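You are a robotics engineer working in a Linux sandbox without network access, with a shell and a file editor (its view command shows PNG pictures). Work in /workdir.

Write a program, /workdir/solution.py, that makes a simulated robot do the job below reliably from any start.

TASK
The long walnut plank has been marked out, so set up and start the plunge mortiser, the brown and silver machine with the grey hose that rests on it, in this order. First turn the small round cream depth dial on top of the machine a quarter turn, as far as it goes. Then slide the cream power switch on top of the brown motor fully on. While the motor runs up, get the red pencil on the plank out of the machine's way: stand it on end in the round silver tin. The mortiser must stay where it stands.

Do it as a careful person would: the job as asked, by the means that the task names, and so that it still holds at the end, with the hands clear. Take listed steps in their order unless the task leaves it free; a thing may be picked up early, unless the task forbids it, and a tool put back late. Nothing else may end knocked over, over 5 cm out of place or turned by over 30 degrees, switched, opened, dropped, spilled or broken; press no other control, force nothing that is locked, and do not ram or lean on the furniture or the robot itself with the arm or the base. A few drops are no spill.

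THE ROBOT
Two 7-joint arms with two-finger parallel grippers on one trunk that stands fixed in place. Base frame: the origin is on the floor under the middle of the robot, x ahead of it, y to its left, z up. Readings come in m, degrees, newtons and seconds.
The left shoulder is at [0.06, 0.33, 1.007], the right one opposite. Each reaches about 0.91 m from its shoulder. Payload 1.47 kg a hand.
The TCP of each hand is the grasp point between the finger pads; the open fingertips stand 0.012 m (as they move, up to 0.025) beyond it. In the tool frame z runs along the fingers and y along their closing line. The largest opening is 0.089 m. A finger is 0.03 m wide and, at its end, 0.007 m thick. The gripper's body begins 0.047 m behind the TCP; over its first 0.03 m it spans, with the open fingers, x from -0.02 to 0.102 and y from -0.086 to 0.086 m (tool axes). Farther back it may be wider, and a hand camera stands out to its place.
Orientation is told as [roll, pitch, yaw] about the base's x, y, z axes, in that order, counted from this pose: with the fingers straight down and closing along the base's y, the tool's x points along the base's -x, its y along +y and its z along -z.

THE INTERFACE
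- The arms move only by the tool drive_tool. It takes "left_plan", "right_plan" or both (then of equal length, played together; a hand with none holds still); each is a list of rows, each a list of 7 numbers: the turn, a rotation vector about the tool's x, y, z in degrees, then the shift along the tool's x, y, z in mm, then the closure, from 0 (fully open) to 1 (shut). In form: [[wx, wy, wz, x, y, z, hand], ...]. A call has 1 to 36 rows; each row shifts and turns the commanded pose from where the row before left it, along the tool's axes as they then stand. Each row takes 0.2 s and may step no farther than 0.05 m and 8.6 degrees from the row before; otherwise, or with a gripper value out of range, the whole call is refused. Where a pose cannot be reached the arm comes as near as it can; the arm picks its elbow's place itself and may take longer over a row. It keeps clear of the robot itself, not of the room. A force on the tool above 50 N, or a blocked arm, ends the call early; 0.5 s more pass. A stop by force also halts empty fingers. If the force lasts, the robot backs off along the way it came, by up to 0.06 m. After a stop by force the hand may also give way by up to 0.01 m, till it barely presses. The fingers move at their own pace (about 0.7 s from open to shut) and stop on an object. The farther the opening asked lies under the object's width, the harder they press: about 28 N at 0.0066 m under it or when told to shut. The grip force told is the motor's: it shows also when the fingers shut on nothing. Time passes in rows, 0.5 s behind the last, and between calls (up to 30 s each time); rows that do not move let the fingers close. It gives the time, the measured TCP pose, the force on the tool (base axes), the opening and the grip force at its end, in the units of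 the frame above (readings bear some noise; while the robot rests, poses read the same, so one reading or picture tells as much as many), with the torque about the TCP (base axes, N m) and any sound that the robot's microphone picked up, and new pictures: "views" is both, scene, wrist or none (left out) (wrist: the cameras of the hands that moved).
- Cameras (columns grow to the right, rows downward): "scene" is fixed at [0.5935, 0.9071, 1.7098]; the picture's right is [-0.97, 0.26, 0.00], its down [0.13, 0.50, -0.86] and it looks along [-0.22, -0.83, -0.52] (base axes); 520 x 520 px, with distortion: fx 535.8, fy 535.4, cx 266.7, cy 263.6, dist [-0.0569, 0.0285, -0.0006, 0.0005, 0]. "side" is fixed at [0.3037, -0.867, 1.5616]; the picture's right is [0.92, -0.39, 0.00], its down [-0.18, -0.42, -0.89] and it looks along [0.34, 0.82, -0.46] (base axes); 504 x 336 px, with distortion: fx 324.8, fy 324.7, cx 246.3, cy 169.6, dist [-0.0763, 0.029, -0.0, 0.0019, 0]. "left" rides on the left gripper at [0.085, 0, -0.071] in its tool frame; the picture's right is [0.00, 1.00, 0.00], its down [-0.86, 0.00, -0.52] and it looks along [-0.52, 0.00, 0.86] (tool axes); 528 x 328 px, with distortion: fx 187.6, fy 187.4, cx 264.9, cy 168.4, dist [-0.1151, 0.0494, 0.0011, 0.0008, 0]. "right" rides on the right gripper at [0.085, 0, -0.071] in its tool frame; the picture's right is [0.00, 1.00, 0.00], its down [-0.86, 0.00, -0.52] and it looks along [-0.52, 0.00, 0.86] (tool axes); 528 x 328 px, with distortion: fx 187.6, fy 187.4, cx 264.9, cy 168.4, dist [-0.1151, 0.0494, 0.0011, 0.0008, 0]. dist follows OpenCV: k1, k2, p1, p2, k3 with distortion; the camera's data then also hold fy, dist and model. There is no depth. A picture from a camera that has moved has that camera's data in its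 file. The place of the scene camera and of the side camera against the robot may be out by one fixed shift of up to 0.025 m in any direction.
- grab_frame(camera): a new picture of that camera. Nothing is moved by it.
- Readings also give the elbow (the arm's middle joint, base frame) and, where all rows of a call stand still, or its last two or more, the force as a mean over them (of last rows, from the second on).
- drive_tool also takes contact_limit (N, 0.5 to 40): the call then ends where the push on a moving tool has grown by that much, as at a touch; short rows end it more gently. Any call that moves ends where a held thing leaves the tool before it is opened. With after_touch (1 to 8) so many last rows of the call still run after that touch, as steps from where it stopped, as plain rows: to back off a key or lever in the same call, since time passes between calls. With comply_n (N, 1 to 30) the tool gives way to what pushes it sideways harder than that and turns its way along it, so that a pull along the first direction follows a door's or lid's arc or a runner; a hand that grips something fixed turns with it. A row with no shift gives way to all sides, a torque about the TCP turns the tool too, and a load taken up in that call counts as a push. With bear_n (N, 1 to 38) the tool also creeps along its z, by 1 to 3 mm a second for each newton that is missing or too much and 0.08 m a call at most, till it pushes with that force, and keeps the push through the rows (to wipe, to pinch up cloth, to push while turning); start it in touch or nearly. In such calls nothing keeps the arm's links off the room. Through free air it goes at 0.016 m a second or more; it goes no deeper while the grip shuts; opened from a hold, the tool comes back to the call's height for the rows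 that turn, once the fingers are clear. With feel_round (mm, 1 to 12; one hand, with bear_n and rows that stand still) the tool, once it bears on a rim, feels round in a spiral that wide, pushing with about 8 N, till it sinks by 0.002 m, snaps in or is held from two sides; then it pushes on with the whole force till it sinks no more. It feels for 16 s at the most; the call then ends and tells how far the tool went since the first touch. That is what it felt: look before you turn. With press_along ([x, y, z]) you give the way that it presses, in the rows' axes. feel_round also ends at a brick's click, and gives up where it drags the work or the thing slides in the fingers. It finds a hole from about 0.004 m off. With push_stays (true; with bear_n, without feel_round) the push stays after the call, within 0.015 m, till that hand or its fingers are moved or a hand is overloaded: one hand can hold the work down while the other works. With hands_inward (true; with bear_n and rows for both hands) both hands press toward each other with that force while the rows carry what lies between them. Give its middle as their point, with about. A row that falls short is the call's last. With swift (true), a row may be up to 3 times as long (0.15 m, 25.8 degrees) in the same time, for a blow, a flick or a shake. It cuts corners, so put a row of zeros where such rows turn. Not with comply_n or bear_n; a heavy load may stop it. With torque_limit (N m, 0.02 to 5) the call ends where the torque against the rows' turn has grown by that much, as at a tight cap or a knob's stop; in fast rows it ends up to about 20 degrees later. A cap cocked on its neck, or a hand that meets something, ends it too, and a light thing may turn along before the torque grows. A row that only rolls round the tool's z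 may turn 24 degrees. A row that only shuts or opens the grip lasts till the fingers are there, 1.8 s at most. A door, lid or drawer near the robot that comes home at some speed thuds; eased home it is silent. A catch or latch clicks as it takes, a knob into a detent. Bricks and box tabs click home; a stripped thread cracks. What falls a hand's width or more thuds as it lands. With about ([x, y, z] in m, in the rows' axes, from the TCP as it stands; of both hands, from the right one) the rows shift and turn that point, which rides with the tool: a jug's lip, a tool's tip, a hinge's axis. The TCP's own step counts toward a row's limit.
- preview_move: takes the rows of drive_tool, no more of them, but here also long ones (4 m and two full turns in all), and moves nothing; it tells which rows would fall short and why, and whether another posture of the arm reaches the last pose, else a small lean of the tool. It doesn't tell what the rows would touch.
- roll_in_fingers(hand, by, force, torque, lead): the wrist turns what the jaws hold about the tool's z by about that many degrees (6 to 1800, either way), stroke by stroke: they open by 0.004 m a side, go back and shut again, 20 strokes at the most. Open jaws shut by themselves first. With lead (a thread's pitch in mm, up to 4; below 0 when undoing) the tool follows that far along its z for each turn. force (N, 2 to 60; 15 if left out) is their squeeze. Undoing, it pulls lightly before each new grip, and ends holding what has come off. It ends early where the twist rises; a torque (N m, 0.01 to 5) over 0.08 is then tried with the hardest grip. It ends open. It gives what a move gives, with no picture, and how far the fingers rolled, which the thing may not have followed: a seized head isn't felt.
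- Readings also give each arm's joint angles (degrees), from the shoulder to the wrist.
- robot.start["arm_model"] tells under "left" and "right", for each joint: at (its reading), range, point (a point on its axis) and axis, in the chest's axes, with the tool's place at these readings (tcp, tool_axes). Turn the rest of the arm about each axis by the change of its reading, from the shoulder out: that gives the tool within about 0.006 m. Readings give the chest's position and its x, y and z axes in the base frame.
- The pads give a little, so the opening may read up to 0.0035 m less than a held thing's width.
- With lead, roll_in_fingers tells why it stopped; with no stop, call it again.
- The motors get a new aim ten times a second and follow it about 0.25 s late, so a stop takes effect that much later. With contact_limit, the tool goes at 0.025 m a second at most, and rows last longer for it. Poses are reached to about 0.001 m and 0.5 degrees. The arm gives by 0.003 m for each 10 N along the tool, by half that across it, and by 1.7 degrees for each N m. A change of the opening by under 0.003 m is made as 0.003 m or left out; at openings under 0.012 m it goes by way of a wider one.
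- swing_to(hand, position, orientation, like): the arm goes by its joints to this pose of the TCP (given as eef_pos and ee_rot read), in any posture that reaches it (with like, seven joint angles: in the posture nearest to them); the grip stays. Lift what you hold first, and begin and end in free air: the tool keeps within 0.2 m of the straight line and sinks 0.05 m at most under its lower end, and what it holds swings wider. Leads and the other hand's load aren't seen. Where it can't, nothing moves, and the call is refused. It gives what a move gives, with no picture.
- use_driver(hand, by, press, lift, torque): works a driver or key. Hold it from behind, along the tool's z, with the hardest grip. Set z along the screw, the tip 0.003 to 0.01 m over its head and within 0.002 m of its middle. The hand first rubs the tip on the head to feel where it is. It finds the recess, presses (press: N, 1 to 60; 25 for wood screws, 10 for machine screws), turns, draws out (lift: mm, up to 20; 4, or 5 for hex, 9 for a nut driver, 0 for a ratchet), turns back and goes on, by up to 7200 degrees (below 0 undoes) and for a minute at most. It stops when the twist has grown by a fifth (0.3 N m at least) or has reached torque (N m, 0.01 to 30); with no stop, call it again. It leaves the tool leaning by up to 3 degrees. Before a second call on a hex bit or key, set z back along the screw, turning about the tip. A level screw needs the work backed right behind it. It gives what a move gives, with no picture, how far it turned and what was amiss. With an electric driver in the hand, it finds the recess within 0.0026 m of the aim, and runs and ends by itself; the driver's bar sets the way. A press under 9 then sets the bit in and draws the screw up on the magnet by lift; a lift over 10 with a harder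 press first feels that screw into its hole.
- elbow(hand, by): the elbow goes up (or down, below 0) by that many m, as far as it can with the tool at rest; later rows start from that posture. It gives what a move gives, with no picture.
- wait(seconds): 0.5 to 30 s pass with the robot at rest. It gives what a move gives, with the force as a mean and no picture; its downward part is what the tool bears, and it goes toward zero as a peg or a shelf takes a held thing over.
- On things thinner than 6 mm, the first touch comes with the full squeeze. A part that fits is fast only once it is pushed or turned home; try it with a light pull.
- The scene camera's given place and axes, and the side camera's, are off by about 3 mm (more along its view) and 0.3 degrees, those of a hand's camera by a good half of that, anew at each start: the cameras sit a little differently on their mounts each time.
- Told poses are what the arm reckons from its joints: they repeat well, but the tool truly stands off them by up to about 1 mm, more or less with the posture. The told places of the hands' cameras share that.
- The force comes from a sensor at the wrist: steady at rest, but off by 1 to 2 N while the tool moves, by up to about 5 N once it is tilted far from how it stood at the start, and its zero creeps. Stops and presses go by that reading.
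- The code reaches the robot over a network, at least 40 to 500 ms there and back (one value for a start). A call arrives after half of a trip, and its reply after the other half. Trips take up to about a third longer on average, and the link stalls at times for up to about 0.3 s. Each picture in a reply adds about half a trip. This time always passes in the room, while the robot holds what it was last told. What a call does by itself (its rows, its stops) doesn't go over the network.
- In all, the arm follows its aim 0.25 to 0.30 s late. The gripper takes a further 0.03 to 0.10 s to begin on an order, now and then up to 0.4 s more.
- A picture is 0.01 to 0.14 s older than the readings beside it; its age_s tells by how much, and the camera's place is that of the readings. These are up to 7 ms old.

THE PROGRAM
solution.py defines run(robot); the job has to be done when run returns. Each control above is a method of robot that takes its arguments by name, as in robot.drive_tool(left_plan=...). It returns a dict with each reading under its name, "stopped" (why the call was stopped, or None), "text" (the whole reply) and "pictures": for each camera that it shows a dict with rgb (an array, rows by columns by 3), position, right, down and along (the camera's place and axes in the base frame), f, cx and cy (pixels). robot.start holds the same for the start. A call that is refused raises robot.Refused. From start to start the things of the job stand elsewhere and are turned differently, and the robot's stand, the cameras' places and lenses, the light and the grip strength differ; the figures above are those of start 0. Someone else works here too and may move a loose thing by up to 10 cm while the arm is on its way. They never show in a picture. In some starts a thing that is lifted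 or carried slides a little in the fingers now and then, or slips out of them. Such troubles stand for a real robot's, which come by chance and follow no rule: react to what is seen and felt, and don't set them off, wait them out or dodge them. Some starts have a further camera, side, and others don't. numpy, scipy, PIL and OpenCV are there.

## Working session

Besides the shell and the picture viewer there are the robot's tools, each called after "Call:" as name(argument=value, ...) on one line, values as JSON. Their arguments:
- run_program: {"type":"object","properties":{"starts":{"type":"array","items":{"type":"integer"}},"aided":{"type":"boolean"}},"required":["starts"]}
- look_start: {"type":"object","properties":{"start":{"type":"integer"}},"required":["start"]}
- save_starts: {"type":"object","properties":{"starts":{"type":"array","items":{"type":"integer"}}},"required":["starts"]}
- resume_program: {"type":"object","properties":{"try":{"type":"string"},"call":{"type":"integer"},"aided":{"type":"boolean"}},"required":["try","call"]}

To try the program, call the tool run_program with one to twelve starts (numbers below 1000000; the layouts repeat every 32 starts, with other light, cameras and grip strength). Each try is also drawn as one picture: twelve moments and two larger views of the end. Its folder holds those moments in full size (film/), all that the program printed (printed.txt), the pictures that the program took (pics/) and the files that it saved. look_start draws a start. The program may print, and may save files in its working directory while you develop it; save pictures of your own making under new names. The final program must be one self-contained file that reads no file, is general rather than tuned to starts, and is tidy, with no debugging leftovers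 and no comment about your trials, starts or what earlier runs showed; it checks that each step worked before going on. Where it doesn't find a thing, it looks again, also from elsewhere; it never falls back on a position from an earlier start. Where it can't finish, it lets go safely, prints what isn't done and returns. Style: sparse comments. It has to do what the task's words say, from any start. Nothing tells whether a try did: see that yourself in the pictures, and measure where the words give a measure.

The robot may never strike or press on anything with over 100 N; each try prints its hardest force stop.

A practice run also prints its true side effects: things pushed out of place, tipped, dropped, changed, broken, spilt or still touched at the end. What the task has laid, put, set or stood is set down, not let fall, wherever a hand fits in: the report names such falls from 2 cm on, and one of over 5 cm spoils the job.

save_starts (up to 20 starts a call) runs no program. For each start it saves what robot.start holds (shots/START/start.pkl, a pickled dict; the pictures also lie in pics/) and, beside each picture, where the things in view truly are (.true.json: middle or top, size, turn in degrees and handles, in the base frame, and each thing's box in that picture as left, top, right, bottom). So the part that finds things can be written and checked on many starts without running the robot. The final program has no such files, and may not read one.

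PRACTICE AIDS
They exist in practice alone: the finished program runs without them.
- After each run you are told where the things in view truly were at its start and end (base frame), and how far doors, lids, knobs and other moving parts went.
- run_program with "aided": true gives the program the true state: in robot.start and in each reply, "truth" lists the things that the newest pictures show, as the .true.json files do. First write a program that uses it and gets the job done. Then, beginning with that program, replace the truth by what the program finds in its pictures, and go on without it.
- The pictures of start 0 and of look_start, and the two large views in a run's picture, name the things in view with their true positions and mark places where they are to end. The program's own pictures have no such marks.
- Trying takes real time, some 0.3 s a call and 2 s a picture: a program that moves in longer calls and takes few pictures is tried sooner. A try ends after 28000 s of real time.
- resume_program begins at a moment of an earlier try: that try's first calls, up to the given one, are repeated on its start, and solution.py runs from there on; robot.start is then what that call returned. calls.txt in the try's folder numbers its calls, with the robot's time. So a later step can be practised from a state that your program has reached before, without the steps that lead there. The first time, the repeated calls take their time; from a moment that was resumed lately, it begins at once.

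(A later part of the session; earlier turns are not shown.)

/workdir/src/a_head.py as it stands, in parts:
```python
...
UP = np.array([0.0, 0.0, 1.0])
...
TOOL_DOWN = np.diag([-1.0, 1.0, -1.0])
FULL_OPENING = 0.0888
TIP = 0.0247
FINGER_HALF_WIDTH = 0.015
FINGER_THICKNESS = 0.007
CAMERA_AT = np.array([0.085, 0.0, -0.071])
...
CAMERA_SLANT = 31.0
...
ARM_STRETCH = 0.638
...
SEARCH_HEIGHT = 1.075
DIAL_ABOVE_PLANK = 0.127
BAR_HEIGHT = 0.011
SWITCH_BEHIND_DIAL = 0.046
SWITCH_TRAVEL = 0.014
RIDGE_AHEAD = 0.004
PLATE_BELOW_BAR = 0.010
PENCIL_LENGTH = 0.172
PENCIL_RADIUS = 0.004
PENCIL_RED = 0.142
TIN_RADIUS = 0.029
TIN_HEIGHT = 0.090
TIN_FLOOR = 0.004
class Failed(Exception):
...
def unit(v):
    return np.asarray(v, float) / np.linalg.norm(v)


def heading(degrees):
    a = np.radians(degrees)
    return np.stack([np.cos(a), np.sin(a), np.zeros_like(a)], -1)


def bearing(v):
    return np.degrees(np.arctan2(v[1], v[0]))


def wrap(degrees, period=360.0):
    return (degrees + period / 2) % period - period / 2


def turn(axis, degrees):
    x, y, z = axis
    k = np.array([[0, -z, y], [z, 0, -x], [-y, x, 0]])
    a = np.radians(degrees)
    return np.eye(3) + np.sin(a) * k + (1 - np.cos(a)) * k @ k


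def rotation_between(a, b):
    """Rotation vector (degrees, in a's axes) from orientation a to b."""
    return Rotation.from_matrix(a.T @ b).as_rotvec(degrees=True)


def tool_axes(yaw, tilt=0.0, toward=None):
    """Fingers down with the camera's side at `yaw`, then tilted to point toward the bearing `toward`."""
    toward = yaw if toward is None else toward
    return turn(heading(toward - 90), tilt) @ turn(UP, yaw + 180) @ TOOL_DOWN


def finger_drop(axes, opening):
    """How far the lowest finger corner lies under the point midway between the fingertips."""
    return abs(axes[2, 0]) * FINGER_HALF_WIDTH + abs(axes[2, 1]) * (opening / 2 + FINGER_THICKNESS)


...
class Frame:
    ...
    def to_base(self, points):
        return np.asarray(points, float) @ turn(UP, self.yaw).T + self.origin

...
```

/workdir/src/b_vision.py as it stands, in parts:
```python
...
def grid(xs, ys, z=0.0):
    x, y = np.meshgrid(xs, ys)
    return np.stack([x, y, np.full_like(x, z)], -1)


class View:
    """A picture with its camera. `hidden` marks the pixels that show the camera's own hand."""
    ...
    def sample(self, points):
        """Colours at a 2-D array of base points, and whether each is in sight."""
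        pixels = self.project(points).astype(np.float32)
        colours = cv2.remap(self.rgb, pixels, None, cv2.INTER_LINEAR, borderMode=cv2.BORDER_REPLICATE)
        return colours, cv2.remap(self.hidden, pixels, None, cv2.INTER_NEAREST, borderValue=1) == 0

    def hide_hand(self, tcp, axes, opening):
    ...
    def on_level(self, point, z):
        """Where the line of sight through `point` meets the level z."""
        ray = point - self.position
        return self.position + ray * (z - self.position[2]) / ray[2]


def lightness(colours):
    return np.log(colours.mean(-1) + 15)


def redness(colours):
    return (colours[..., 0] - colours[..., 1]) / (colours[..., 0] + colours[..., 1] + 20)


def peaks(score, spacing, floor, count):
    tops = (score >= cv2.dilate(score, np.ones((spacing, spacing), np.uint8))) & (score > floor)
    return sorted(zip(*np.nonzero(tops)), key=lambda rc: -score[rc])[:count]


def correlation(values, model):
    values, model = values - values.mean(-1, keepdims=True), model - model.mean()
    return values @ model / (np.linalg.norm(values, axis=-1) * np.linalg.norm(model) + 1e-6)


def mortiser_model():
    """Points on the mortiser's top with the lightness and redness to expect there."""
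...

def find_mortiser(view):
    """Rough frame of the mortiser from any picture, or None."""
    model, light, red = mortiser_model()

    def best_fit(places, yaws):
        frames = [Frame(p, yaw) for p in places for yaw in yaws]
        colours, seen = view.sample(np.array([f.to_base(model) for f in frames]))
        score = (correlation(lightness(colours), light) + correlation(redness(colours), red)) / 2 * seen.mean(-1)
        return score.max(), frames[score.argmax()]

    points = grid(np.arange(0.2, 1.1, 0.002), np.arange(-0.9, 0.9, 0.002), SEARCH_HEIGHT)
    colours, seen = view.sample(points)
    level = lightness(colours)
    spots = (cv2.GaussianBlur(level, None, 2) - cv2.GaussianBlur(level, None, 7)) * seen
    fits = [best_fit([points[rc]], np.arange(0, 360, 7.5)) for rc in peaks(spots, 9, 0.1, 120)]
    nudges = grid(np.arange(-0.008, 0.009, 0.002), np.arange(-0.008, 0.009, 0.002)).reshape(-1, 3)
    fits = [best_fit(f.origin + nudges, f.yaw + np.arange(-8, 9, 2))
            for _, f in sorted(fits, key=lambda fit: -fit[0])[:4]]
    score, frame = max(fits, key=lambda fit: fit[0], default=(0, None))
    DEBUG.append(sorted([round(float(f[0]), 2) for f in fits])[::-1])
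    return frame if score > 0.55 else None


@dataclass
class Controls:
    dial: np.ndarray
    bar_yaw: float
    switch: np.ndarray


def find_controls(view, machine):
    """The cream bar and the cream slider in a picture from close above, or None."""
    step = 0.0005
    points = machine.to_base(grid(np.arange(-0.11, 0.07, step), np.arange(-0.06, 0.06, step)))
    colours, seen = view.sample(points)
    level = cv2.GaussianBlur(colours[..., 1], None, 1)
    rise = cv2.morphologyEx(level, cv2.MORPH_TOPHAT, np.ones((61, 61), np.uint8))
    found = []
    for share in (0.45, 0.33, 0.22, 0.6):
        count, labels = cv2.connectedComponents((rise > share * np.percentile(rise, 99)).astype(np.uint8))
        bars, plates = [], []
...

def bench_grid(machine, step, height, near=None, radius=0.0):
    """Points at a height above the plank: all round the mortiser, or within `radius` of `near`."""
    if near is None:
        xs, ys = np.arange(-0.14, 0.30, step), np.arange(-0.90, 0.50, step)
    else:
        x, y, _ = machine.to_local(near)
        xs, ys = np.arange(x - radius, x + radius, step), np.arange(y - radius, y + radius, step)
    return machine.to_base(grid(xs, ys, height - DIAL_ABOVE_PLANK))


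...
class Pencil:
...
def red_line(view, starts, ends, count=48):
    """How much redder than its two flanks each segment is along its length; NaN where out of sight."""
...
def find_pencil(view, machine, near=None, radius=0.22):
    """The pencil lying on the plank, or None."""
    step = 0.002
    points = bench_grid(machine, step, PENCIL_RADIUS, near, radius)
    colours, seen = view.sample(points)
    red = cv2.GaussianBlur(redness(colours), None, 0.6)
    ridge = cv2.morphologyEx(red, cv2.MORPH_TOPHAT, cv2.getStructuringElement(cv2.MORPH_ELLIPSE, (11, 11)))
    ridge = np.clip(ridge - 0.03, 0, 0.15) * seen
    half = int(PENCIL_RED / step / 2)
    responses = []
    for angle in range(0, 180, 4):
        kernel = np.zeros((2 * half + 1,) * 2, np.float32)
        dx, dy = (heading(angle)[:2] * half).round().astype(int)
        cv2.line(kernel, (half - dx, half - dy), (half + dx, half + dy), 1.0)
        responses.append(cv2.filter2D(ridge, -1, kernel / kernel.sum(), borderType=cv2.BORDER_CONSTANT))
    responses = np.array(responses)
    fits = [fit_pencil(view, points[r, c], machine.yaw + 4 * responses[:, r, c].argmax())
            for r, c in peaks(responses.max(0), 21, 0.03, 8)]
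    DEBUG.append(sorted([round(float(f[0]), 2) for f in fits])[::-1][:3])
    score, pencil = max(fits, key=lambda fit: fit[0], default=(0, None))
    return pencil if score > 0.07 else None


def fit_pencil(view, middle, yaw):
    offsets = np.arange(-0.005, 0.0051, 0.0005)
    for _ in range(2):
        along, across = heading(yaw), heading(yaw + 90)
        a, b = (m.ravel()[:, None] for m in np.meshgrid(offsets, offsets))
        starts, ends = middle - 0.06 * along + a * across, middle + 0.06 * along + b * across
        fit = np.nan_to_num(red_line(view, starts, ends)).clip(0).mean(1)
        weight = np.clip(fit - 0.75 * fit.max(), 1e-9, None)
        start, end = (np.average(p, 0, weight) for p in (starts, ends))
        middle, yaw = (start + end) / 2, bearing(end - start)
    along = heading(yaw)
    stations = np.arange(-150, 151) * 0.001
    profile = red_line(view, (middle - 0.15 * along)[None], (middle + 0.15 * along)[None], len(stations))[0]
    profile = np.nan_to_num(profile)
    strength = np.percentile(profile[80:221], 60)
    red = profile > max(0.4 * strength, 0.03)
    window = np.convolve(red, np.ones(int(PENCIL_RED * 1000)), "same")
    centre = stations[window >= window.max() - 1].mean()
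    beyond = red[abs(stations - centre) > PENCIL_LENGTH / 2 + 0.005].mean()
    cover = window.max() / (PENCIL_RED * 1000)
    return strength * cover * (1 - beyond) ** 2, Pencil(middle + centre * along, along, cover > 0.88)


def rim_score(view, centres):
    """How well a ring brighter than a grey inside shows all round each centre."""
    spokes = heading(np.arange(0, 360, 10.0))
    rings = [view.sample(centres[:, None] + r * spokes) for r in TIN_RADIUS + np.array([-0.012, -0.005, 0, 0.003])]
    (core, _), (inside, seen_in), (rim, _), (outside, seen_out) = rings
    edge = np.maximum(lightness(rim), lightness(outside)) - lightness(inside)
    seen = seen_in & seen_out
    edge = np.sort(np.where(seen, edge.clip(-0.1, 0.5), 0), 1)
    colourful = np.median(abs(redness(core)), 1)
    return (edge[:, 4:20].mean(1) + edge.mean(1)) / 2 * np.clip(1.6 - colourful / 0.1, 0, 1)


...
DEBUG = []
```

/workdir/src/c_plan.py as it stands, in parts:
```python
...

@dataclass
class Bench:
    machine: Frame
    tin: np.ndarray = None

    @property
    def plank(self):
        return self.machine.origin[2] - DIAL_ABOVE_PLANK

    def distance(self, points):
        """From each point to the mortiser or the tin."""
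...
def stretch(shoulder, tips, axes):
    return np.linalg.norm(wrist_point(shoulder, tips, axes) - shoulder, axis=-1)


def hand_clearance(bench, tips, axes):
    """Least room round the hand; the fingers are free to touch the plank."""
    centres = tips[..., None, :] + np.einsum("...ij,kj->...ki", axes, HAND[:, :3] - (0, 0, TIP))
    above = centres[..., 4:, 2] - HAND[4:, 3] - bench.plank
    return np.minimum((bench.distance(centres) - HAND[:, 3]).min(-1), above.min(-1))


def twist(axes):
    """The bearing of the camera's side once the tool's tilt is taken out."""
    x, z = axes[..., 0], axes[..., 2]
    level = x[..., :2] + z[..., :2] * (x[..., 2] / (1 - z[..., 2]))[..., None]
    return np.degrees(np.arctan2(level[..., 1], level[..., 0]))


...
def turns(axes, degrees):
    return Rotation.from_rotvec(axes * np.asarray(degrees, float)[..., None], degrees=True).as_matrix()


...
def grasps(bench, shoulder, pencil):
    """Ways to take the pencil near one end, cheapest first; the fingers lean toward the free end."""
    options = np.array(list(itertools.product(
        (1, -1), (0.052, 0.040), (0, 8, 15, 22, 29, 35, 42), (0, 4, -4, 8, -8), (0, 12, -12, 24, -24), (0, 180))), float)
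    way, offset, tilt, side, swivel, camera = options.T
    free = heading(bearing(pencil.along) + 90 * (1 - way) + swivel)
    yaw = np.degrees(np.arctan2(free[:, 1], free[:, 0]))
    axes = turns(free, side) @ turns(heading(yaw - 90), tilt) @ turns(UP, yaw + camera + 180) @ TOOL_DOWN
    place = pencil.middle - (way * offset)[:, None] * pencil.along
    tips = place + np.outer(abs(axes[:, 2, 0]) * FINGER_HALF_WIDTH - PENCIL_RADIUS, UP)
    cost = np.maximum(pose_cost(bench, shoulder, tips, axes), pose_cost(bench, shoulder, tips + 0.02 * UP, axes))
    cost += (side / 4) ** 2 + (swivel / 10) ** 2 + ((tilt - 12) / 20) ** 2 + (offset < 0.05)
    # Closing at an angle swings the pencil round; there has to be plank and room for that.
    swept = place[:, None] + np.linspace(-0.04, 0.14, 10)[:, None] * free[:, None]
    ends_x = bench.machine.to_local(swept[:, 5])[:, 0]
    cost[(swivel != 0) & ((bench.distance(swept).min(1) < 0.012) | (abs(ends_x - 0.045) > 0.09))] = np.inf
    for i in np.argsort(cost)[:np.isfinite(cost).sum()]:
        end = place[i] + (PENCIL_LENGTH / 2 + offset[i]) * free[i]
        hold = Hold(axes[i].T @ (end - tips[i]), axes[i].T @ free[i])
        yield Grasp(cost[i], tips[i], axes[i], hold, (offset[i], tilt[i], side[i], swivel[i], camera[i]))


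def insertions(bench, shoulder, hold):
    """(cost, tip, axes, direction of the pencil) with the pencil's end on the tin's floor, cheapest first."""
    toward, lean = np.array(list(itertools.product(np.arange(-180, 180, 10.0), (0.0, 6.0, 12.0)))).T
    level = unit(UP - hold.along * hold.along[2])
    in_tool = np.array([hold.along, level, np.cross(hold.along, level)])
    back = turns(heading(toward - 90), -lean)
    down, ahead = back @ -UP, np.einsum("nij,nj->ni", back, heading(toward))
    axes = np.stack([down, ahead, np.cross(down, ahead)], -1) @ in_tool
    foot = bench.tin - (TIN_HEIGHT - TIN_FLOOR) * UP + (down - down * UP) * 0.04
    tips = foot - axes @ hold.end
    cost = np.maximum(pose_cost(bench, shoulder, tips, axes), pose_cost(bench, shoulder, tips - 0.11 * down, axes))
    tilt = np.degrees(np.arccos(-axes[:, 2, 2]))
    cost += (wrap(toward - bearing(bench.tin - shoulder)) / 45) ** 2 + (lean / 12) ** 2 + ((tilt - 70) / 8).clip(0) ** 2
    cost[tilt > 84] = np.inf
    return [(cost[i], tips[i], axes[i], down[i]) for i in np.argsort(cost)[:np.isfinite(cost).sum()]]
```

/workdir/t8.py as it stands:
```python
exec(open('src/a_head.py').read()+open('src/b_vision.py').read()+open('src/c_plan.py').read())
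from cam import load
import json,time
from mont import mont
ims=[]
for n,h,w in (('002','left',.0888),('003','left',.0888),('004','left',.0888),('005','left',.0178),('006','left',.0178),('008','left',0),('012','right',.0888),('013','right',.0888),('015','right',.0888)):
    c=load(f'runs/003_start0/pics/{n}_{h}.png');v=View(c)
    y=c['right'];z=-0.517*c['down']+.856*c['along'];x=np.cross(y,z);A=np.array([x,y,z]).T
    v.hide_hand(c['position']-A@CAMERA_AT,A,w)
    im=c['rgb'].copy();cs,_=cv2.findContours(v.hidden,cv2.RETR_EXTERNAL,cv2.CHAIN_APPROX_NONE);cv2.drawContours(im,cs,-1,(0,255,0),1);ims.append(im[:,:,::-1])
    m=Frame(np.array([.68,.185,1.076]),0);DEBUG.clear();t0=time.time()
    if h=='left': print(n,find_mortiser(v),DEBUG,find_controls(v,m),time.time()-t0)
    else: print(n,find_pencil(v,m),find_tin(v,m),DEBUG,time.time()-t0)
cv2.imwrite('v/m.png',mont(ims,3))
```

View /workdir/v/m.png

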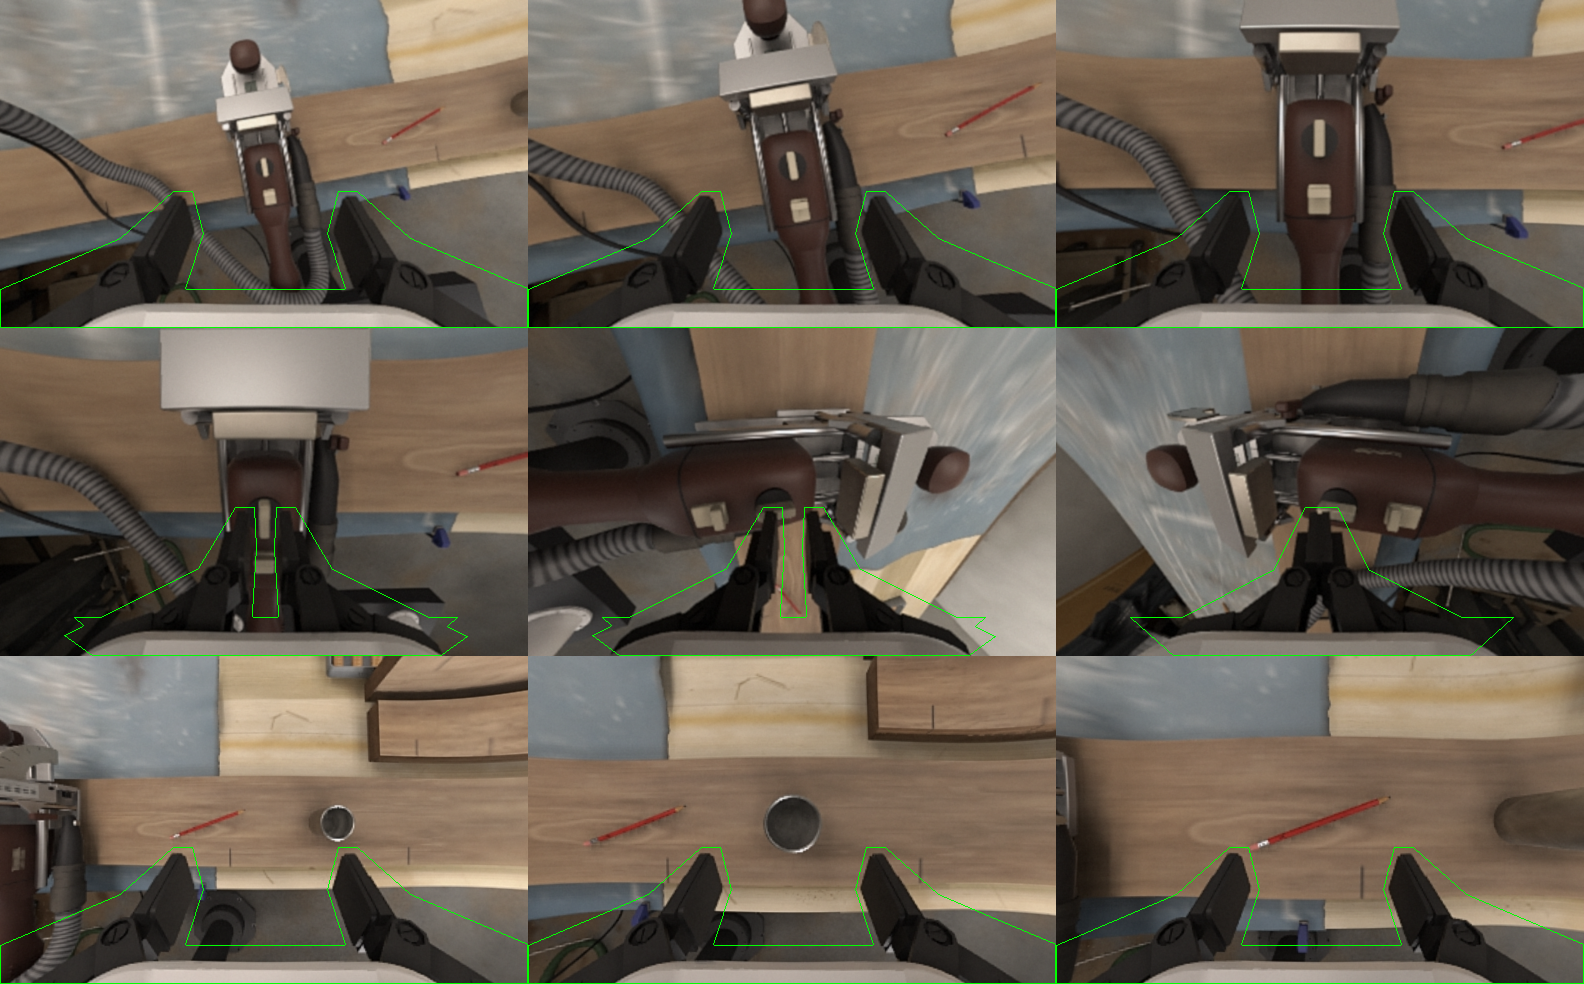

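```bash
cd /workdir; python - <<'E'
import re
s=open('src/b_vision.py').read()
s=s[:s.index('def find_mortiser(view):')]+'''def find_mortiser(view):
    """Rough frames that the mortiser may have in a picture, likeliest first."""
    model, light, red = mortiser_model()

    def best_fit(places, yaws):
        frames = [Frame(p, yaw) for p in places for yaw in yaws]
        colours, seen = view.sample(np.array([f.to_base(model) for f in frames]))
        score = (correlation(lightness(colours), light) + correlation(redness(colours), red)) / 2 * seen.mean(-1)
        return score.max(), frames[score.argmax()]

    points = grid(np.arange(0.2, 1.1, 0.002), np.arange(-0.9, 0.9, 0.002), SEARCH_HEIGHT)
    colours, seen = view.sample(points)
    level = lightness(colours)
    spots = (cv2.GaussianBlur(level, None, 2) - cv2.GaussianBlur(level, None, 7)) * seen
    fits = ranked(best_fit([points[rc]], np.arange(0, 360, 7.5)) for rc in peaks(spots, 9, 0.1, 120))
    nudges = grid(np.arange(-0.008, 0.009, 0.002), np.arange(-0.008, 0.009, 0.002)).reshape(-1, 3)
    fits = ranked(best_fit(f.origin + nudges, f.yaw + np.arange(-8, 9, 2)) for _, f in fits[:4])
    return [frame for score, frame in fits if score > 0.55]


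@dataclass
class Controls:
    eye: np.ndarray
    dial: np.ndarray
    bar_yaw: float
    switch: np.ndarray


def find_controls(view, machine):
    """The cream bar and the cream slider in a picture from close above, or None."""
    step = 0.0005
    points = machine.to_base(grid(np.arange(-0.11, 0.07, step), np.arange(-0.06, 0.06, step)))
    colours, seen = view.sample(points)
    level = cv2.GaussianBlur(colours[..., 1], None, 1)
    rise = cv2.morphologyEx(level, cv2.MORPH_TOPHAT, np.ones((61, 61), np.uint8))
    for share in (0.45, 0.33, 0.22, 0.6):
        count, labels = cv2.connectedComponents((rise > share * np.percentile(rise, 99)).astype(np.uint8))
        bars, plates = [], []
        for label in range(1, count):
            blob = labels == label
            if not 500 < blob.sum() < 3200 or not seen[blob].all():
                continue
            spread, directions = np.linalg.eigh(np.cov(points[blob][:, :2].T))
            width, length = np.sqrt(12 * spread)
            middle = points[blob].mean(0)
            if 0.022 < length < 0.036 and 0.006 < width < 0.0135:
                bars.append((middle, bearing(directions[:, 1])))
            elif 0.018 < length < 0.033 and 0.014 < width < 0.024:
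                plates.append(middle)
        found = [Controls(view.position, dial, yaw, plate) for (dial, yaw), plate in itertools.product(bars, plates)
                 if 0.024 < np.linalg.norm(dial - plate) < 0.056 and abs(wrap(bearing(dial - plate) - machine.yaw)) < 15]
        if found:
            return min(found, key=lambda c: np.linalg.norm(c.dial - machine.origin))
    return None


def fit_mortiser(sightings, machine):
    """The mortiser's frame and the hand camera's offset (tool axes) from (tool axes, controls) pairs."""
    def misses(p):
        dial = p[:3]
        switch = dial - SWITCH_BEHIND_DIAL * heading(p[3]) - SWITCH_BELOW_BAR * UP
        rows = [p[4:] / 0.003, [(dial[2] - machine.origin[2]) / 0.02]]
        for axes, controls in sightings:
            for point, seen_at in ((dial, controls.dial), (switch, controls.switch)):
                rows.append(np.cross(point - controls.eye - axes @ p[4:], unit(seen_at - controls.eye)) / 0.0004)
        return np.concatenate(rows)

    p = least_squares(misses, [*machine.origin, machine.yaw, 0, 0, 0], x_scale="jac").x
    return Frame(p[:3], p[3]), p[4:]


'''+s[s.index('def bench_grid'):]
s=s.replace('''def correlation(values''','''def ranked(fits):
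    return sorted(fits, key=lambda fit: -fit[0])


def correlation(values''')
s=s.replace('''        xs, ys = np.arange(-0.14, 0.30, step), np.arange(-0.90, 0.50, step)''','''        xs, ys = np.arange(PLANK_MIDDLE - 0.15, PLANK_MIDDLE + 0.15, step), np.arange(-1.0, 0.6, step)''')
s=s.replace('''    """Points at a height above the plank: all round the mortiser, or within `radius` of `near`."""''','''    """Points at a height above the plank: all along it, or within `radius` of `near`."""''')
a=s.index('    fits = [fit_pencil(');b=s.index('def fit_pencil')
s=s[:a]+'''    fits = ranked(fit_pencil(view, points[r, c], machine.yaw + 4 * responses[:, r, c].argmax())
                  for r, c in peaks(responses.max(0), 21, 0.03, 8))
    return fits[0][1] if fits and fits[0][0] > 0.12 else None


'''+s[b:]
a=s.index('    stations = np.arange(-150');b=s.index('def rim_score')
s=s[:a]+'''    stations = np.arange(-200, 201) * 0.001
    profile = red_line(view, (middle - 0.2 * along)[None], (middle + 0.2 * along)[None], len(stations))[0]
    seen, profile = np.isfinite(profile), np.nan_to_num(profile)
    strength = np.percentile(profile[abs(stations) < PENCIL_RED / 2], 70)
    red = profile > max(0.4 * strength, 0.03)
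    window = np.convolve(2.0 * red - seen, np.ones(round(PENCIL_RED * 1000)), "same")
    centre = stations[window >= window.max() - 1].mean()
    cover = red[abs(stations - centre) < PENCIL_RED / 2].mean()
    beyond = red[abs(stations - centre) > PENCIL_LENGTH / 2 + 0.005].mean()
    return strength * cover * (1 - beyond) ** 2, Pencil(middle + centre * along, along, cover > 0.88)


'''+s[b:]
s=s.replace("edge.clip(-0.1, 0.5)","np.tanh(edge.clip(-0.1) / 0.6)")
a=s.index('    DEBUG.append(sorted([round(float(f[0]), 2) for f in fits])[::-1][:3])\n    score, rim')
s=s[:a]+'''    fits = ranked(fits)
    return fits[0][1] if fits and fits[0][0] > 0.42 else None


def standing_score(views, tin):
    """How clearly all pictures show one red line that rises from the tin's floor past its rim."""
    spots = grid(np.arange(-0.027, 0.028, 0.003), np.arange(-0.027, 0.028, 0.003)).reshape(-1, 3)
    spots = spots[np.linalg.norm(spots, axis=1) < TIN_RADIUS]
    feet, crossings = (np.array(p) for p in zip(*itertools.product(spots[::3], spots)))
    rise = crossings - feet + (TIN_HEIGHT - TIN_FLOOR) * UP
    rise /= np.linalg.norm(rise, axis=1, keepdims=True)
    starts = tin + crossings
    scores = [np.median(np.nan_to_num(red_line(v, starts, starts + 0.055 * rise, 12)), 1) for v in views]
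    return np.min(scores, 0).max()


'''
open('src/b_vision.py','w').write(s)
h=open('src/a_head.py').read()
h=h.replace("PLATE_BELOW_BAR = 0.010\n","PLATE_BELOW_BAR = 0.010\nSWITCH_BELOW_BAR = 0.007\nPLANK_MIDDLE = 0.045\n").replace("BAR_HEIGHT = 0.011","BAR_HEIGHT = 0.0105")
open('src/a_head.py','w').write(h)

c=open('src/c_plan.py').read().rstrip()+'''


def plan_transfer(bench, arms, pencil):
    """The arm and grasp that bring the pencil into the tin most easily, or None."""
    best, best_cost = None, np.inf
    for arm in arms:
        known = {}
        for grasp in grasps(bench, arm.shoulder, pencil):
            if grasp.cost > best_cost:
                break
            if grasp.kind not in known:
                known[grasp.kind] = min([i.cost for i in insertions(bench, arm.shoulder, grasp.hold)], default=np.inf)
            if grasp.cost + known[grasp.kind] < best_cost:
                best, best_cost = (arm, grasp), grasp.cost + known[grasp.kind]
    return best


def within_reach(shoulder, tips, axes):
    """The axes, tilted outward about the fingertips as far as the arm's length demands."""
    out = tips - shoulder
    hinge = heading(np.degrees(np.arctan2(out[..., 1], out[..., 0])) - 90)
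    for _ in range(8):
        axes = turns(hinge, (stretch(shoulder, tips, axes) - ARM_STRETCH).clip(0, 0.04) / 0.0047) @ axes
    return axes


def blend(shoulder, start, goal):
    """Poses from start to goal; the hand rolls the way round that the wrist allows."""
    ends = []
    for tip, axes in (start, goal):
        z = axes[:, 2]
        lean = np.degrees(np.arccos(np.clip(-z[2], -1, 1))) * heading(bearing(z))
        radial = bearing(tip - shoulder)
        ends.append(np.r_[tip, radial + wrap(twist(axes) - radial), lean])
    change = ends[1] - ends[0]
    count = int(max(np.linalg.norm(change[:3]) / 0.02, np.linalg.norm(change[3:]) / 5)) + 2
    way = np.linspace(*ends, count)
    hinges = np.cross(way[:, 4:], UP)
    return way[:, :3], turns(hinges, np.ones(count)) @ turns(UP, way[:, 3] + 180) @ TOOL_DOWN


def route(bench, shoulder, start, goal, hold=None, margin=0.03):
    """Poses from above the start to above the goal that pass over whatever is in the way."""
    tips, axes = blend(shoulder, start, goal)
    raised = tips[:, None] + np.arange(0, 0.3, 0.005)[:, None] * UP
    leaned = within_reach(shoulder, raised, np.repeat(axes[:, None], raised.shape[1], 1))
    lowest = raised[..., 2] - finger_drop(leaned, 0.03)
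    room = hand_clearance(bench, raised, leaned)
    if hold:
        points = hold.points(raised, leaned)
        room = np.minimum(room, bench.distance(points).min(-1) - PENCIL_RADIUS)
        lowest = np.minimum(lowest, points[..., 2].min(-1) - PENCIL_RADIUS)
    free = (room > margin) & (lowest > bench.plank + 0.015)
    if not free.any(1).all():
        raise Failed("there is no free way for the hand")
    heights = raised[np.arange(len(tips)), free.argmax(1), 2]
    steps = np.arange(len(tips))
    heights = (heights - 0.02 * (abs(steps[:, None] - steps) - 1).clip(0)).max(1)
    tips[:, 2] = np.minimum(np.maximum.accumulate(heights), np.maximum.accumulate(heights[::-1])[::-1])
    return list(zip(tips, within_reach(shoulder, tips, axes)))


'''
c=c.replace("(offset[i], tilt[i], side[i], swivel[i], camera[i]))","(offset[i], tilt[i], camera[i]))")
c=c.replace("+ ((tilt - 12) / 20) ** 2 + (offset < 0.05)","+ ((tilt - 12) / 20) ** 2 + (offset < 0.05) + 6 * (camera == 0)")
c=c.replace('''def insertions(bench, shoulder, hold):
    """(cost, tip, axes, direction of the pencil) with the pencil's end on the tin's floor, cheapest first."""''','''@dataclass
class Insertion:
    cost: float
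    tip: np.ndarray
    axes: np.ndarray
    down: np.ndarray


def insertions(bench, shoulder, hold):
    """Poses with the pencil's free end on the tin's floor, cheapest first."""''')
c=c.replace("return [(cost[i], tips[i], axes[i], down[i]) for","return [Insertion(cost[i], tips[i], axes[i], down[i]) for")
open('src/c_plan.py','w').write(c)
h=open('src/a_head.py').read()
h=h.replace("return abs(axes[2, 0]) * FINGER_HALF_WIDTH + abs(axes[2, 1]) * (opening / 2 + FINGER_THICKNESS)","return abs(axes[..., 2, 0]) * FINGER_HALF_WIDTH + abs(axes[..., 2, 1]) * (opening / 2 + FINGER_THICKNESS)")
open('src/a_head.py','w').write(h)
E
cat > src/d_arm.py <<'E'
# ---------------------------------------------------------------- the arms

class Arm:
    """One arm. Its poses are the point midway between the fingertips and the tool's axes."""

    def __init__(self, robot, side):
        self.robot, self.side = robot, side
        self.outward = 1 if side == "left" else -1
        self.shoulder = np.add(robot.start["arm_model"][side]["point"][0], robot.start["chest position"])
        self.opening = FULL_OPENING
        self.camera_offset = np.zeros(3)
        self.unfolded = False
        self.clicked = False
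        self.read(robot.start)
        self.tip, self.axes = self.measured

    def read(self, reply):
        axes = Rotation.from_euler("xyz", reply[f"{self.side}_ee_rot"], degrees=True).as_matrix() @ TOOL_DOWN
        self.measured = reply[f"{self.side}_eef_pos"] + TIP * axes[:, 2], axes
        self.force = np.array(reply.get(f"{self.side}_mean force", reply[f"{self.side}_wrist_force"]))
        self.torque = np.array(reply[f"{self.side}_ft_torque"])
        self.width = reply[f"{self.side}_width"]
        self.clicked |= any("heard" in line and "click" in line for line in reply.get("text", "").splitlines())

    def drive(self, poses, **options):
        """One row for each pose; tells why it stopped early, or None."""
        for first in range(0, len(poses), 36):
            rows, (tip, axes) = [], (self.tip, self.axes)
            for next_tip, next_axes in poses[first:first + 36]:
                shift = axes.T @ (next_tip - tip - TIP * (next_axes[:, 2] - axes[:, 2]))
                row = [*rotation_between(axes, next_axes), *1000 * shift, 1 - self.opening / FULL_OPENING]
                rows.append([float(value) for value in row])
                tip, axes = next_tip, next_axes
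            reply = self.robot.drive_tool(**{f"{self.side}_plan": rows}, **options)
            self.read(reply)
            self.tip, self.axes = self.measured if reply["stopped"] else (tip, axes)
            if reply["stopped"]:
                return reply["stopped"]
        return None

    def follow(self, way, step=0.03, angle=7.0, rest=2, **options):
        """Straight from pose to pose, in rows of at most `step` and `angle`, then `rest` still rows."""
        poses, (tip, axes) = [], (self.tip, self.axes)
        for next_tip, next_axes in way:
            twirl = rotation_between(axes, next_axes)
            count = int(np.ceil(max(np.linalg.norm(next_tip - tip) / step, np.linalg.norm(twirl) / angle) - 1e-6))
            poses += [(tip + s * (next_tip - tip), axes @ turns(twirl, s)) for s in np.linspace(0, 1, count + 1)[1:]]
            tip, axes = next_tip, next_axes
        return self.drive(poses + [(tip, axes)] * rest, **options)

    def shift(self, by, **options):
        return self.follow([(self.tip + by, self.axes)], **options)

    def touch(self, by, limit=3.0, step=0.002):
        """Creep until something is felt; tells whether it was."""
        return self.shift(by, step=step, rest=0, contact_limit=limit) is not None

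    def grip(self, opening):
        if opening != self.opening:
            self.opening = opening
            self.follow([], rest=2)

    def travel(self, bench, tip, axes, hold=None, land=False):
        """Over all obstacles to a pose; without `land` it stays as far above it as they demand."""
        self.unfold()
        way = route(bench, self.shoulder, (self.tip, self.axes), (tip, axes), hold)
        way += [(tip, axes)] * land
        stopped = self.follow(way, rest=3)
        if stopped and hold and not self.holds_pencil():
            return
        tip, axes = self.measured
        if stopped or np.linalg.norm(tip - self.tip) > 0.01 or np.linalg.norm(rotation_between(axes, self.axes)) > 5:
            self.tip, self.axes = self.measured
            raise Failed(f"the {self.side} arm did not get where it was sent")

    def rest_pose(self):
        yaw = 15.0 * self.outward
        return self.shoulder + 0.36 * heading(yaw) + 0.28 * UP, tool_axes(yaw, 15.0)

    def unfold(self):
        """Into the posture with the camera outward, from which the wrist can roll both ways."""
        if self.unfolded:
            return
        tip, axes = self.rest_pose()
        reply = self.robot.swing_to(
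            hand=self.side, position=(tip - TIP * axes[:, 2]).tolist(),
            orientation=Rotation.from_matrix(axes @ TOOL_DOWN).as_euler("xyz", degrees=True).tolist(),
            like=[-15.0, -10.0, 0.0, 75.0, 0.0, 100.0, 0.0])
        self.read(reply)
        if reply["stopped"]:
            self.tip, self.axes = self.measured
            raise Failed(f"the {self.side} arm was stopped: {reply['stopped']}")
        self.tip, self.axes, self.unfolded = tip, axes, True

    def holds_pencil(self):
        return self.opening == 0 and 0.003 < self.width < 0.013

    def picture(self):
        tip, axes = self.measured
        view = View(self.robot.grab_frame(camera=self.side)["pictures"][self.side], axes @ self.camera_offset)
        view.hide_hand(tip - TIP * axes[:, 2], axes, self.width)
        return view

    def look_down(self, bench, point, height, yaw):
        """A picture from `height` straight above a point, or as nearly so as the arm reaches."""
        radial = bearing(point - self.shoulder)
        axes = tool_axes(radial + np.clip(wrap(yaw - radial), -70, 70), CAMERA_SLANT)
        tip = point + height * UP - axes @ (CAMERA_AT - (0, 0, TIP))
        while stretch(self.shoulder, tip, turn(heading(radial - 90), 15) @ axes) > ARM_STRETCH:
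            tip = tip - 0.01 * unit((tip - self.shoulder) * (1, 1, 0))
        self.travel(bench, tip, axes)
        self.grip(FULL_OPENING)
        return self.picture()


E
cat > src/e_job.py <<'E'
# ---------------------------------------------------------------- the job

class Job:
    def __init__(self, robot):
        self.robot = robot
        self.arms = [Arm(robot, "left"), Arm(robot, "right")]
        self.arm = None
        self.bench = Bench(Frame(np.array([0.7, 0.0, SEARCH_HEIGHT]), 0.0))
        self.hold = None
        self.bar_at_start = None

    def use(self, arm):
        """Make this the working arm, with the other one out of its way."""
        if self.arm not in (None, arm):
            self.arm.travel(self.bench, *self.arm.rest_pose())
        for each in self.arms:
            each.unfold()
        self.arm = arm
        return arm

    def nearest(self, point):
        return min(self.arms, key=lambda arm: np.linalg.norm(point - arm.shoulder))

    # The mortiser

    def mortiser_guesses(self):
        for camera in ("scene", "side"):
            if camera in self.robot.start["pictures"]:
                yield from find_mortiser(View(self.robot.start["pictures"][camera]))
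        for spot in ((0.62, 0.2), (0.62, -0.15), (0.5, -0.5), (0.5, 0.55)):
            point = np.array([*spot, SEARCH_HEIGHT])
            arm = self.use(self.nearest(point))
            yield from find_mortiser(arm.look_down(self.bench, point, 0.32, bearing(point - arm.shoulder)))

    def locate_mortiser(self):
        for guess in self.mortiser_guesses():
            # The dial is turned best by an arm that reaches along the machine.
            arm = self.use(min(self.arms, key=lambda a: np.linalg.norm(guess.origin - a.shoulder)
                               + 0.0005 * abs(wrap(bearing(guess.origin - a.shoulder) - guess.yaw))))
            self.bench = Bench(guess)
            closer = find_mortiser(arm.look_down(self.bench, guess.origin, 0.25, guess.yaw))
            if closer and self.measure_mortiser(closer[0]):
                return
        raise Failed("the mortiser was not found")

    def measure_mortiser(self, machine):
        """Pictures with the hand rolled three ways give the controls' place and the camera's own offset."""
        arm, sightings = self.arm, []
        self.bench = Bench(machine)
        middle = machine.to_base([-0.015, 0, 0])
        for roll in (-45, 45, 0):
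            view = arm.look_down(self.bench, middle, 0.17, bearing(middle - arm.shoulder) + roll)
            controls = find_controls(view, machine)
            if controls:
                sightings.append((arm.measured[1], controls))
        if len(sightings) < 2:
            return False
        self.bench.machine, offset = fit_mortiser(sightings, machine)
        arm.camera_offset = arm.camera_offset + offset
        self.bar_at_start = self.bench.machine.yaw + wrap(sightings[-1][1].bar_yaw - self.bench.machine.yaw, 180)
        return True

    def read_controls(self):
        """How far the dial is turned (degrees) and the switch is slid (m)."""
        machine = self.bench.machine
        for height, roll in ((0.17, 0), (0.2, 30), (0.2, -30)):
            view = self.arm.look_down(self.bench, machine.to_base([-0.015, 0, 0]), height, machine.yaw + roll)
            controls = find_controls(view, machine)
            if controls:
                switch = view.on_level(controls.switch, machine.origin[2] - SWITCH_BELOW_BAR)
                return (45 + wrap(controls.bar_yaw - machine.yaw - 45, 180),
                        SWITCH_BEHIND_DIAL - (controls.dial - switch) @ heading(machine.yaw))
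        raise Failed("the mortiser's controls are not in sight")

    def fork_axes(self, point, yaw):
        return within_reach(self.arm.shoulder, point + 0.008 * UP, tool_axes(yaw))

    def lower_fork(self, point, axes, opening, floor):
        """Bring the fingers down astride a bar until they feel what it stands on; tells whether they did."""
        arm = self.arm
        arm.travel(self.bench, point + 0.03 * UP, axes)
        arm.grip(opening)
        arm.follow([(point + 0.016 * UP, within_reach(arm.shoulder, point + 0.016 * UP, axes)), (point + 0.01 * UP, axes)],
                   step=0.008)
        felt = arm.touch((floor - 0.008 - arm.tip[2]) * UP)
        depth = arm.tip[2]
        arm.follow([(np.array([*point[:2], depth + 0.0012]), axes)])
        return felt and depth < floor + 0.006

    def lift_fork(self):
        arm = self.arm
        tip = arm.tip + 0.02 * UP
        arm.follow([(tip, within_reach(arm.shoulder, tip, arm.axes))], step=0.005, rest=0)

    def turn_dial(self):
        arm, machine = self.arm, self.bench.machine
        turned = self.bar_at_start - machine.yaw
        for opening in (0.014, 0.015, 0.013):
            axes = self.fork_axes(machine.origin, machine.yaw + turned)
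            floor = machine.origin[2] - BAR_HEIGHT + 0.015 * np.linalg.norm(axes[:2, 2])
            at_stop = self.lower_fork(machine.origin, axes, opening, floor) and self.twist_to_stop(turned)
            self.lift_fork()
            turned, _ = self.read_controls()
            if turned > (86 if at_stop else 88.5):
                return
        raise Failed(f"the dial stands at {turned:.0f} degrees")

    def twist_to_stop(self, turned):
        arm, tip, axes = self.arm, self.arm.tip, self.arm.axes
        force, torque, arm.clicked = arm.force, arm.torque, False

        def roll_to(angle):
            return arm.follow([(tip, axes @ turn(UP, turned - angle))], angle=3.0, contact_limit=7.0)

        for angle in [a for a in (30, 60, 80, 86, *np.arange(89, 123, 3)) if a > turned]:
            stopped = roll_to(angle)
            resists = np.linalg.norm((arm.force - force)[:2]) > 3.2 or torque[2] - arm.torque[2] > 0.07
            if stopped or (resists and angle > 80):
                break
        roll_to(angle - 9)
        return arm.clicked or (resists and angle > 85)

    def slide_switch(self):
        arm, machine, slid = self.arm, self.bench.machine, 0.0
        forward = heading(machine.yaw)
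        for opening in (0.016, 0.018, 0.016):
            ridge = machine.to_base([slid + RIDGE_AHEAD - SWITCH_BEHIND_DIAL, 0, -0.003])
            yaw = machine.yaw + 90 * np.sign(wrap(bearing(ridge - arm.shoulder) - machine.yaw))
            axes = self.fork_axes(ridge + (SWITCH_TRAVEL - slid) * forward, yaw)
            floor = machine.origin[2] - PLATE_BELOW_BAR + finger_drop(axes, opening)
            at_stop = self.lower_fork(ridge, axes, opening, floor) and self.push_to_stop(forward, SWITCH_TRAVEL - slid)
            self.lift_fork()
            turned, slid = self.read_controls()
            if turned < 86:
                raise Failed("the dial has turned back")
            if slid > SWITCH_TRAVEL - (0.002 if at_stop else 0.0007):
                return
        raise Failed(f"the switch is slid by {1000 * slid:.0f} mm only")

    def push_to_stop(self, forward, distance):
        arm, tip, force = self.arm, self.arm.tip, self.arm.force
        for reach in np.arange(distance - 0.001, distance + 0.0095, 0.001):
            stopped = arm.follow([(tip + reach * forward, arm.axes)], step=0.001, contact_limit=7.0)
            resists = (force - arm.force) @ forward > 3.5
            if stopped or resists:
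                break
        arm.shift(-0.003 * forward, step=0.001, rest=0)
        return resists

    # The pencil

    def look_at_plank(self, point, height):
        machine = self.bench.machine
        spot = point - 0.035 * heading(machine.yaw)
        spot[2] = self.bench.plank
        return self.arm.look_down(self.bench, spot, height, machine.yaw)

    def search(self, find, near=None):
        """Look along the plank from one place after another; each find is confirmed from straight above."""
        machine = self.bench.machine
        spots = [machine.to_base([PLANK_MIDDLE, y, 0]) for y in (-0.40, -0.22, -0.62, 0.2)]
        for spot in spots:
            self.use(self.nearest(spot))
            found = find(self.look_at_plank(spot, 0.40), machine)
            if found is not None:
                point = getattr(found, "middle", found)
                found = find(self.look_at_plank(point, 0.31), machine, point)
            if found is not None and getattr(found, "whole", True):
                return found
        return None

    def stow_pencil(self):
        self.bench.tin = self.search(find_tin)
        if self.bench.tin is None:
            raise Failed("the tin was not found")
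        for _ in range(6):
            pencil = self.search(find_pencil)
            if pencil is None:
                raise Failed("the pencil was not found")
            plan = plan_transfer(self.bench, self.arms, pencil)
            if plan is None:
                raise Failed("no arm can take the pencil to the tin")
            arm, grasp = plan
            self.use(arm)
            if self.pick(pencil, grasp) and self.insert() and self.stands():
                return
        raise Failed("the pencil did not stay in the hand or the tin")

    def pick(self, pencil, grasp):
        arm = self.arm
        arm.grip(0.028)
        arm.travel(self.bench, grasp.tip + 0.04 * UP, grasp.axes)
        score, seen = fit_pencil(arm.picture(), pencil.middle, bearing(pencil.along))
        arm.follow([(grasp.tip + 0.02 * UP, grasp.axes), (grasp.tip + 0.01 * UP, grasp.axes)], step=0.012)
        felt = arm.touch(-0.02 * UP, 2.5)
        sink = finger_drop(grasp.axes, arm.opening) - finger_drop(grasp.axes, 2 * PENCIL_RADIUS)
        arm.opening = 0.0
        arm.shift(-sink * UP, step=0.0005)
        arm.follow([], rest=2)
        if not arm.holds_pencil():
            arm.grip(0.02)
            return False
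        self.hold = grasp.hold
        arm.shift(0.015 * UP, step=0.005)
        return arm.holds_pencil()

    def insert(self):
        arm = self.arm
        way_in = insertions(self.bench, arm.shoulder, self.hold)[0]
        arm.travel(self.bench, way_in.tip - 0.11 * way_in.down, way_in.axes, self.hold, land=True)
        if not arm.holds_pencil():
            return False
        arm.picture()
        arm.touch(0.09 * way_in.down, 3.0, 0.005)
        arm.touch(0.04 * way_in.down, 2.5)
        arm.grip(0.024)
        self.hold = None
        arm.shift(-0.07 * arm.axes[:, 2], step=0.01)
        return True

    def stands(self):
        tin, along = self.bench.tin, heading(self.bench.machine.yaw + 90)
        views = [self.look_at_plank(tin + side * along, 0.40) for side in (-0.08, 0.08)]
        return standing_score(views, tin) > 0.1

    def finish(self):
        if self.arm:
            self.arm.travel(self.bench, *self.arm.rest_pose())


def run(robot):
    job = Job(robot)
    steps = [("turning the depth dial", job.turn_dial),
             ("sliding the power switch on", job.slide_switch),
             ("standing the pencil in the tin", job.stow_pencil)]
    try:
        job.locate_mortiser()
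        while steps:
            steps[0][1]()
            steps.pop(0)
    except (Failed, robot.Refused) as error:
        print(f"Not done: {', '.join(name for name, _ in steps)} ({error}).")
    job.finish()
E
cat > hooks.py <<'E'


# ---- dev hooks
import time as _time, os as _os
_T={'t':0,'truth':{},'n':0}
def _fmt(x):
    if isinstance(x,View): return 'View'
    if isinstance(x,np.ndarray): return 'R' if x.shape==(3,3) else str(x.round(4).tolist())
    if isinstance(x,(float,np.floating)): return f'{x:.4g}'
    if isinstance(x,(list,tuple)): return '('+','.join(map(_fmt,x[:4]))+')'
    if isinstance(x,Arm): return x.side
    if hasattr(x,'__dataclass_fields__'): return type(x).__name__[0]+'<'+' '.join(_fmt(getattr(x,k)) for k in x.__dataclass_fields__)+'>'
    return str(x)
def _wrap(f,name):
    def g(*a,**k):
        r=f(*a,**k);print(f"{_T['t']:.0f} {name} -> {_fmt(r)}");return r
    return g
for _n in 'find_mortiser find_controls fit_mortiser find_pencil find_tin standing_score plan_transfer find_hold plan_shift'.split():
    if _n in globals(): globals()[_n]=_wrap(globals()[_n],_n)
for _n in 'read_controls lower_fork twist_to_stop push_to_stop pick insert stands still_there'.split():
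    if hasattr(Job,_n): setattr(Job,_n,_wrap(getattr(Job,_n),_n))
_ranked=ranked
def ranked(fits):
    r=_ranked(fits)
    if len(r)<10: print('   scores',[round(float(f[0]),2) for f in r[:3]])
    return r
class _Robot:
    def __init__(s,r): s.r=r;s.start=r.start;s.Refused=r.Refused;s.note(r.start)
    def note(s,r):
        _T['t']=r.get('time_s',_T['t'])
        for t in r.get('truth') or []:
            old=_T['truth'].get(t['name']);_T['truth'][t['name']]=t
            key=lambda t:[t.get(k) for k in ('centre','top','yaw','tilt','now') if k in t]
            if t['name'] in ('pencil','brush pot','depth stop dial','mortiser power switch') and (old is None or key(old)!=key(t)): print('   TRUTH',t['name'],key(t))
        j=_T.get('job');p=[t for t in r.get('truth') or [] if t['name']=='pencil']
        if j and j.hold and p:
            tip,ax=j.arm.measured;p=p[0]
            print('   INHAND centre',(1000*ax.T@(np.array(p['centre'])-tip)).round(0),'model',(1000*(j.hold.end-.086*j.hold.along)).round(0))
    def __getattr__(s,n):
        def f(**k):
            j=_T.get('job')
            if n=='drive_tool' and j and j.hold and 'truth' in s.start and WATCH: k['views']='scene'
            r=getattr(s.r,n)(**k);_T['n']+=1
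            if n!='grab_frame' and n!='preview_move':
                h=k.get('hand') or ('left' if 'left_plan' in k else 'right')
                extra=[l for l in r['text'].split('\n') if 'heard' in l or 'short' in l or 'reach' in l or 'slid' in l or 'slip' in l]
                print(f"  #{_T['n']} {r['time_s']:.0f} {n[:5]} {h[0]} {len(k.get(h+'_plan',[]))} p{np.round(r[h+'_eef_pos'],4).tolist()} q{np.round(r[h+'_joint angles']).astype(int).tolist()} F{r.get(h+'_mean force',r[h+'_wrist_force'])} Tz{r[h+'_ft_torque'][2]} w{r[h+'_width']} {(r['stopped'] or '')[:70]} {extra or ''}")
                if j:
                    a=[a for a in j.arms if a.side==h][0];a.read(r)
            s.note(r);return r
        return f
_init=Job.__init__
def _i(s,robot): _init(s,robot);_T['job']=s
Job.__init__=_i
_run=run
def run(robot):
    _run(_Robot(robot));print('END t',_T['t'],'calls',_T['n'])
WATCH=True
E
cat > build.sh <<'E'
#!/bin/bash
cd /workdir
cat src/a_head.py src/b_vision.py src/c_plan.py src/d_arm.py src/e_job.py > solution.py
[ "$1" = dev ] && cat hooks.py >> solution.py
python -c "import ast;ast.parse(open('solution.py').read())"
E
chmod +x build.sh; ./build.sh dev; grep -n DEBUG solution.py; sed -i 's/;DEBUG.clear()//; s/,DEBUG,/,/g' t8.py; python t8.py
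```

```text
002 [Frame(origin=array([0.682, 0.186, 1.075]), yaw=np.float64(2.0))] Controls(eye=array([0.681 , 0.1843, 1.3669]), dial=array([0.68412788, 0.18528134, 1.076     ]), bar_yaw=np.float64(178.93919485455962), switch=array([0.63696568, 0.18531698, 1.076     ])) 0.9283096790313721
003 [Frame(origin=array([0.684, 0.186, 1.075]), yaw=np.float64(2.0))] Controls(eye=array([0.68  , 0.1849, 1.2658]), dial=array([0.6837578 , 0.18538202, 1.076     ]), bar_yaw=np.float64(-179.96415942243948), switch=array([0.63729716, 0.1852388 , 1.076     ])) 0.6126375198364258
004 [Frame(origin=array([0.682, 0.186, 1.075]), yaw=np.float64(2.0))] Controls(eye=array([0.6605, 0.1843, 1.219 ]), dial=array([0.68351266, 0.18553481, 1.076     ]), bar_yaw=np.float64(179.9506448693106), switch=array([0.63662236, 0.18563918, 1.076     ])) 0.5583558082580566
005 [] None 0.6269514560699463
006 [Frame(origin=array([0.678, 0.188, 1.075]), yaw=np.float64(358.5))] None 0.6031224727630615
008 [Frame(origin=array([0.68 , 0.178, 1.075]), yaw=np.float64(-2.0))] None 0.5973608493804932
012 Pencil(middle=array([ 0.72224098, -0.17072341,  0.953     ]), along=array([-0.33934136,  0.9406633 ,  0.        ]), whole=np.True_) [ 0.72313002 -0.41765728  1.039     ] 1.0358529090881348
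013 Pencil(middle=array([ 0.72036297, -0.16720925,  0.953     ]), along=array([-0.33869757,  0.9408953 ,  0.        ]), whole=np.True_) [ 0.72236292 -0.41681174  1.039     ] 0.8645954132080078
015 Pencil(middle=array([ 0.72194256, -0.17282279,  0.953     ]), along=array([-0.34194853,  0.93971868,  0.        ]), whole=np.True_) None 0.9409844875335693
```

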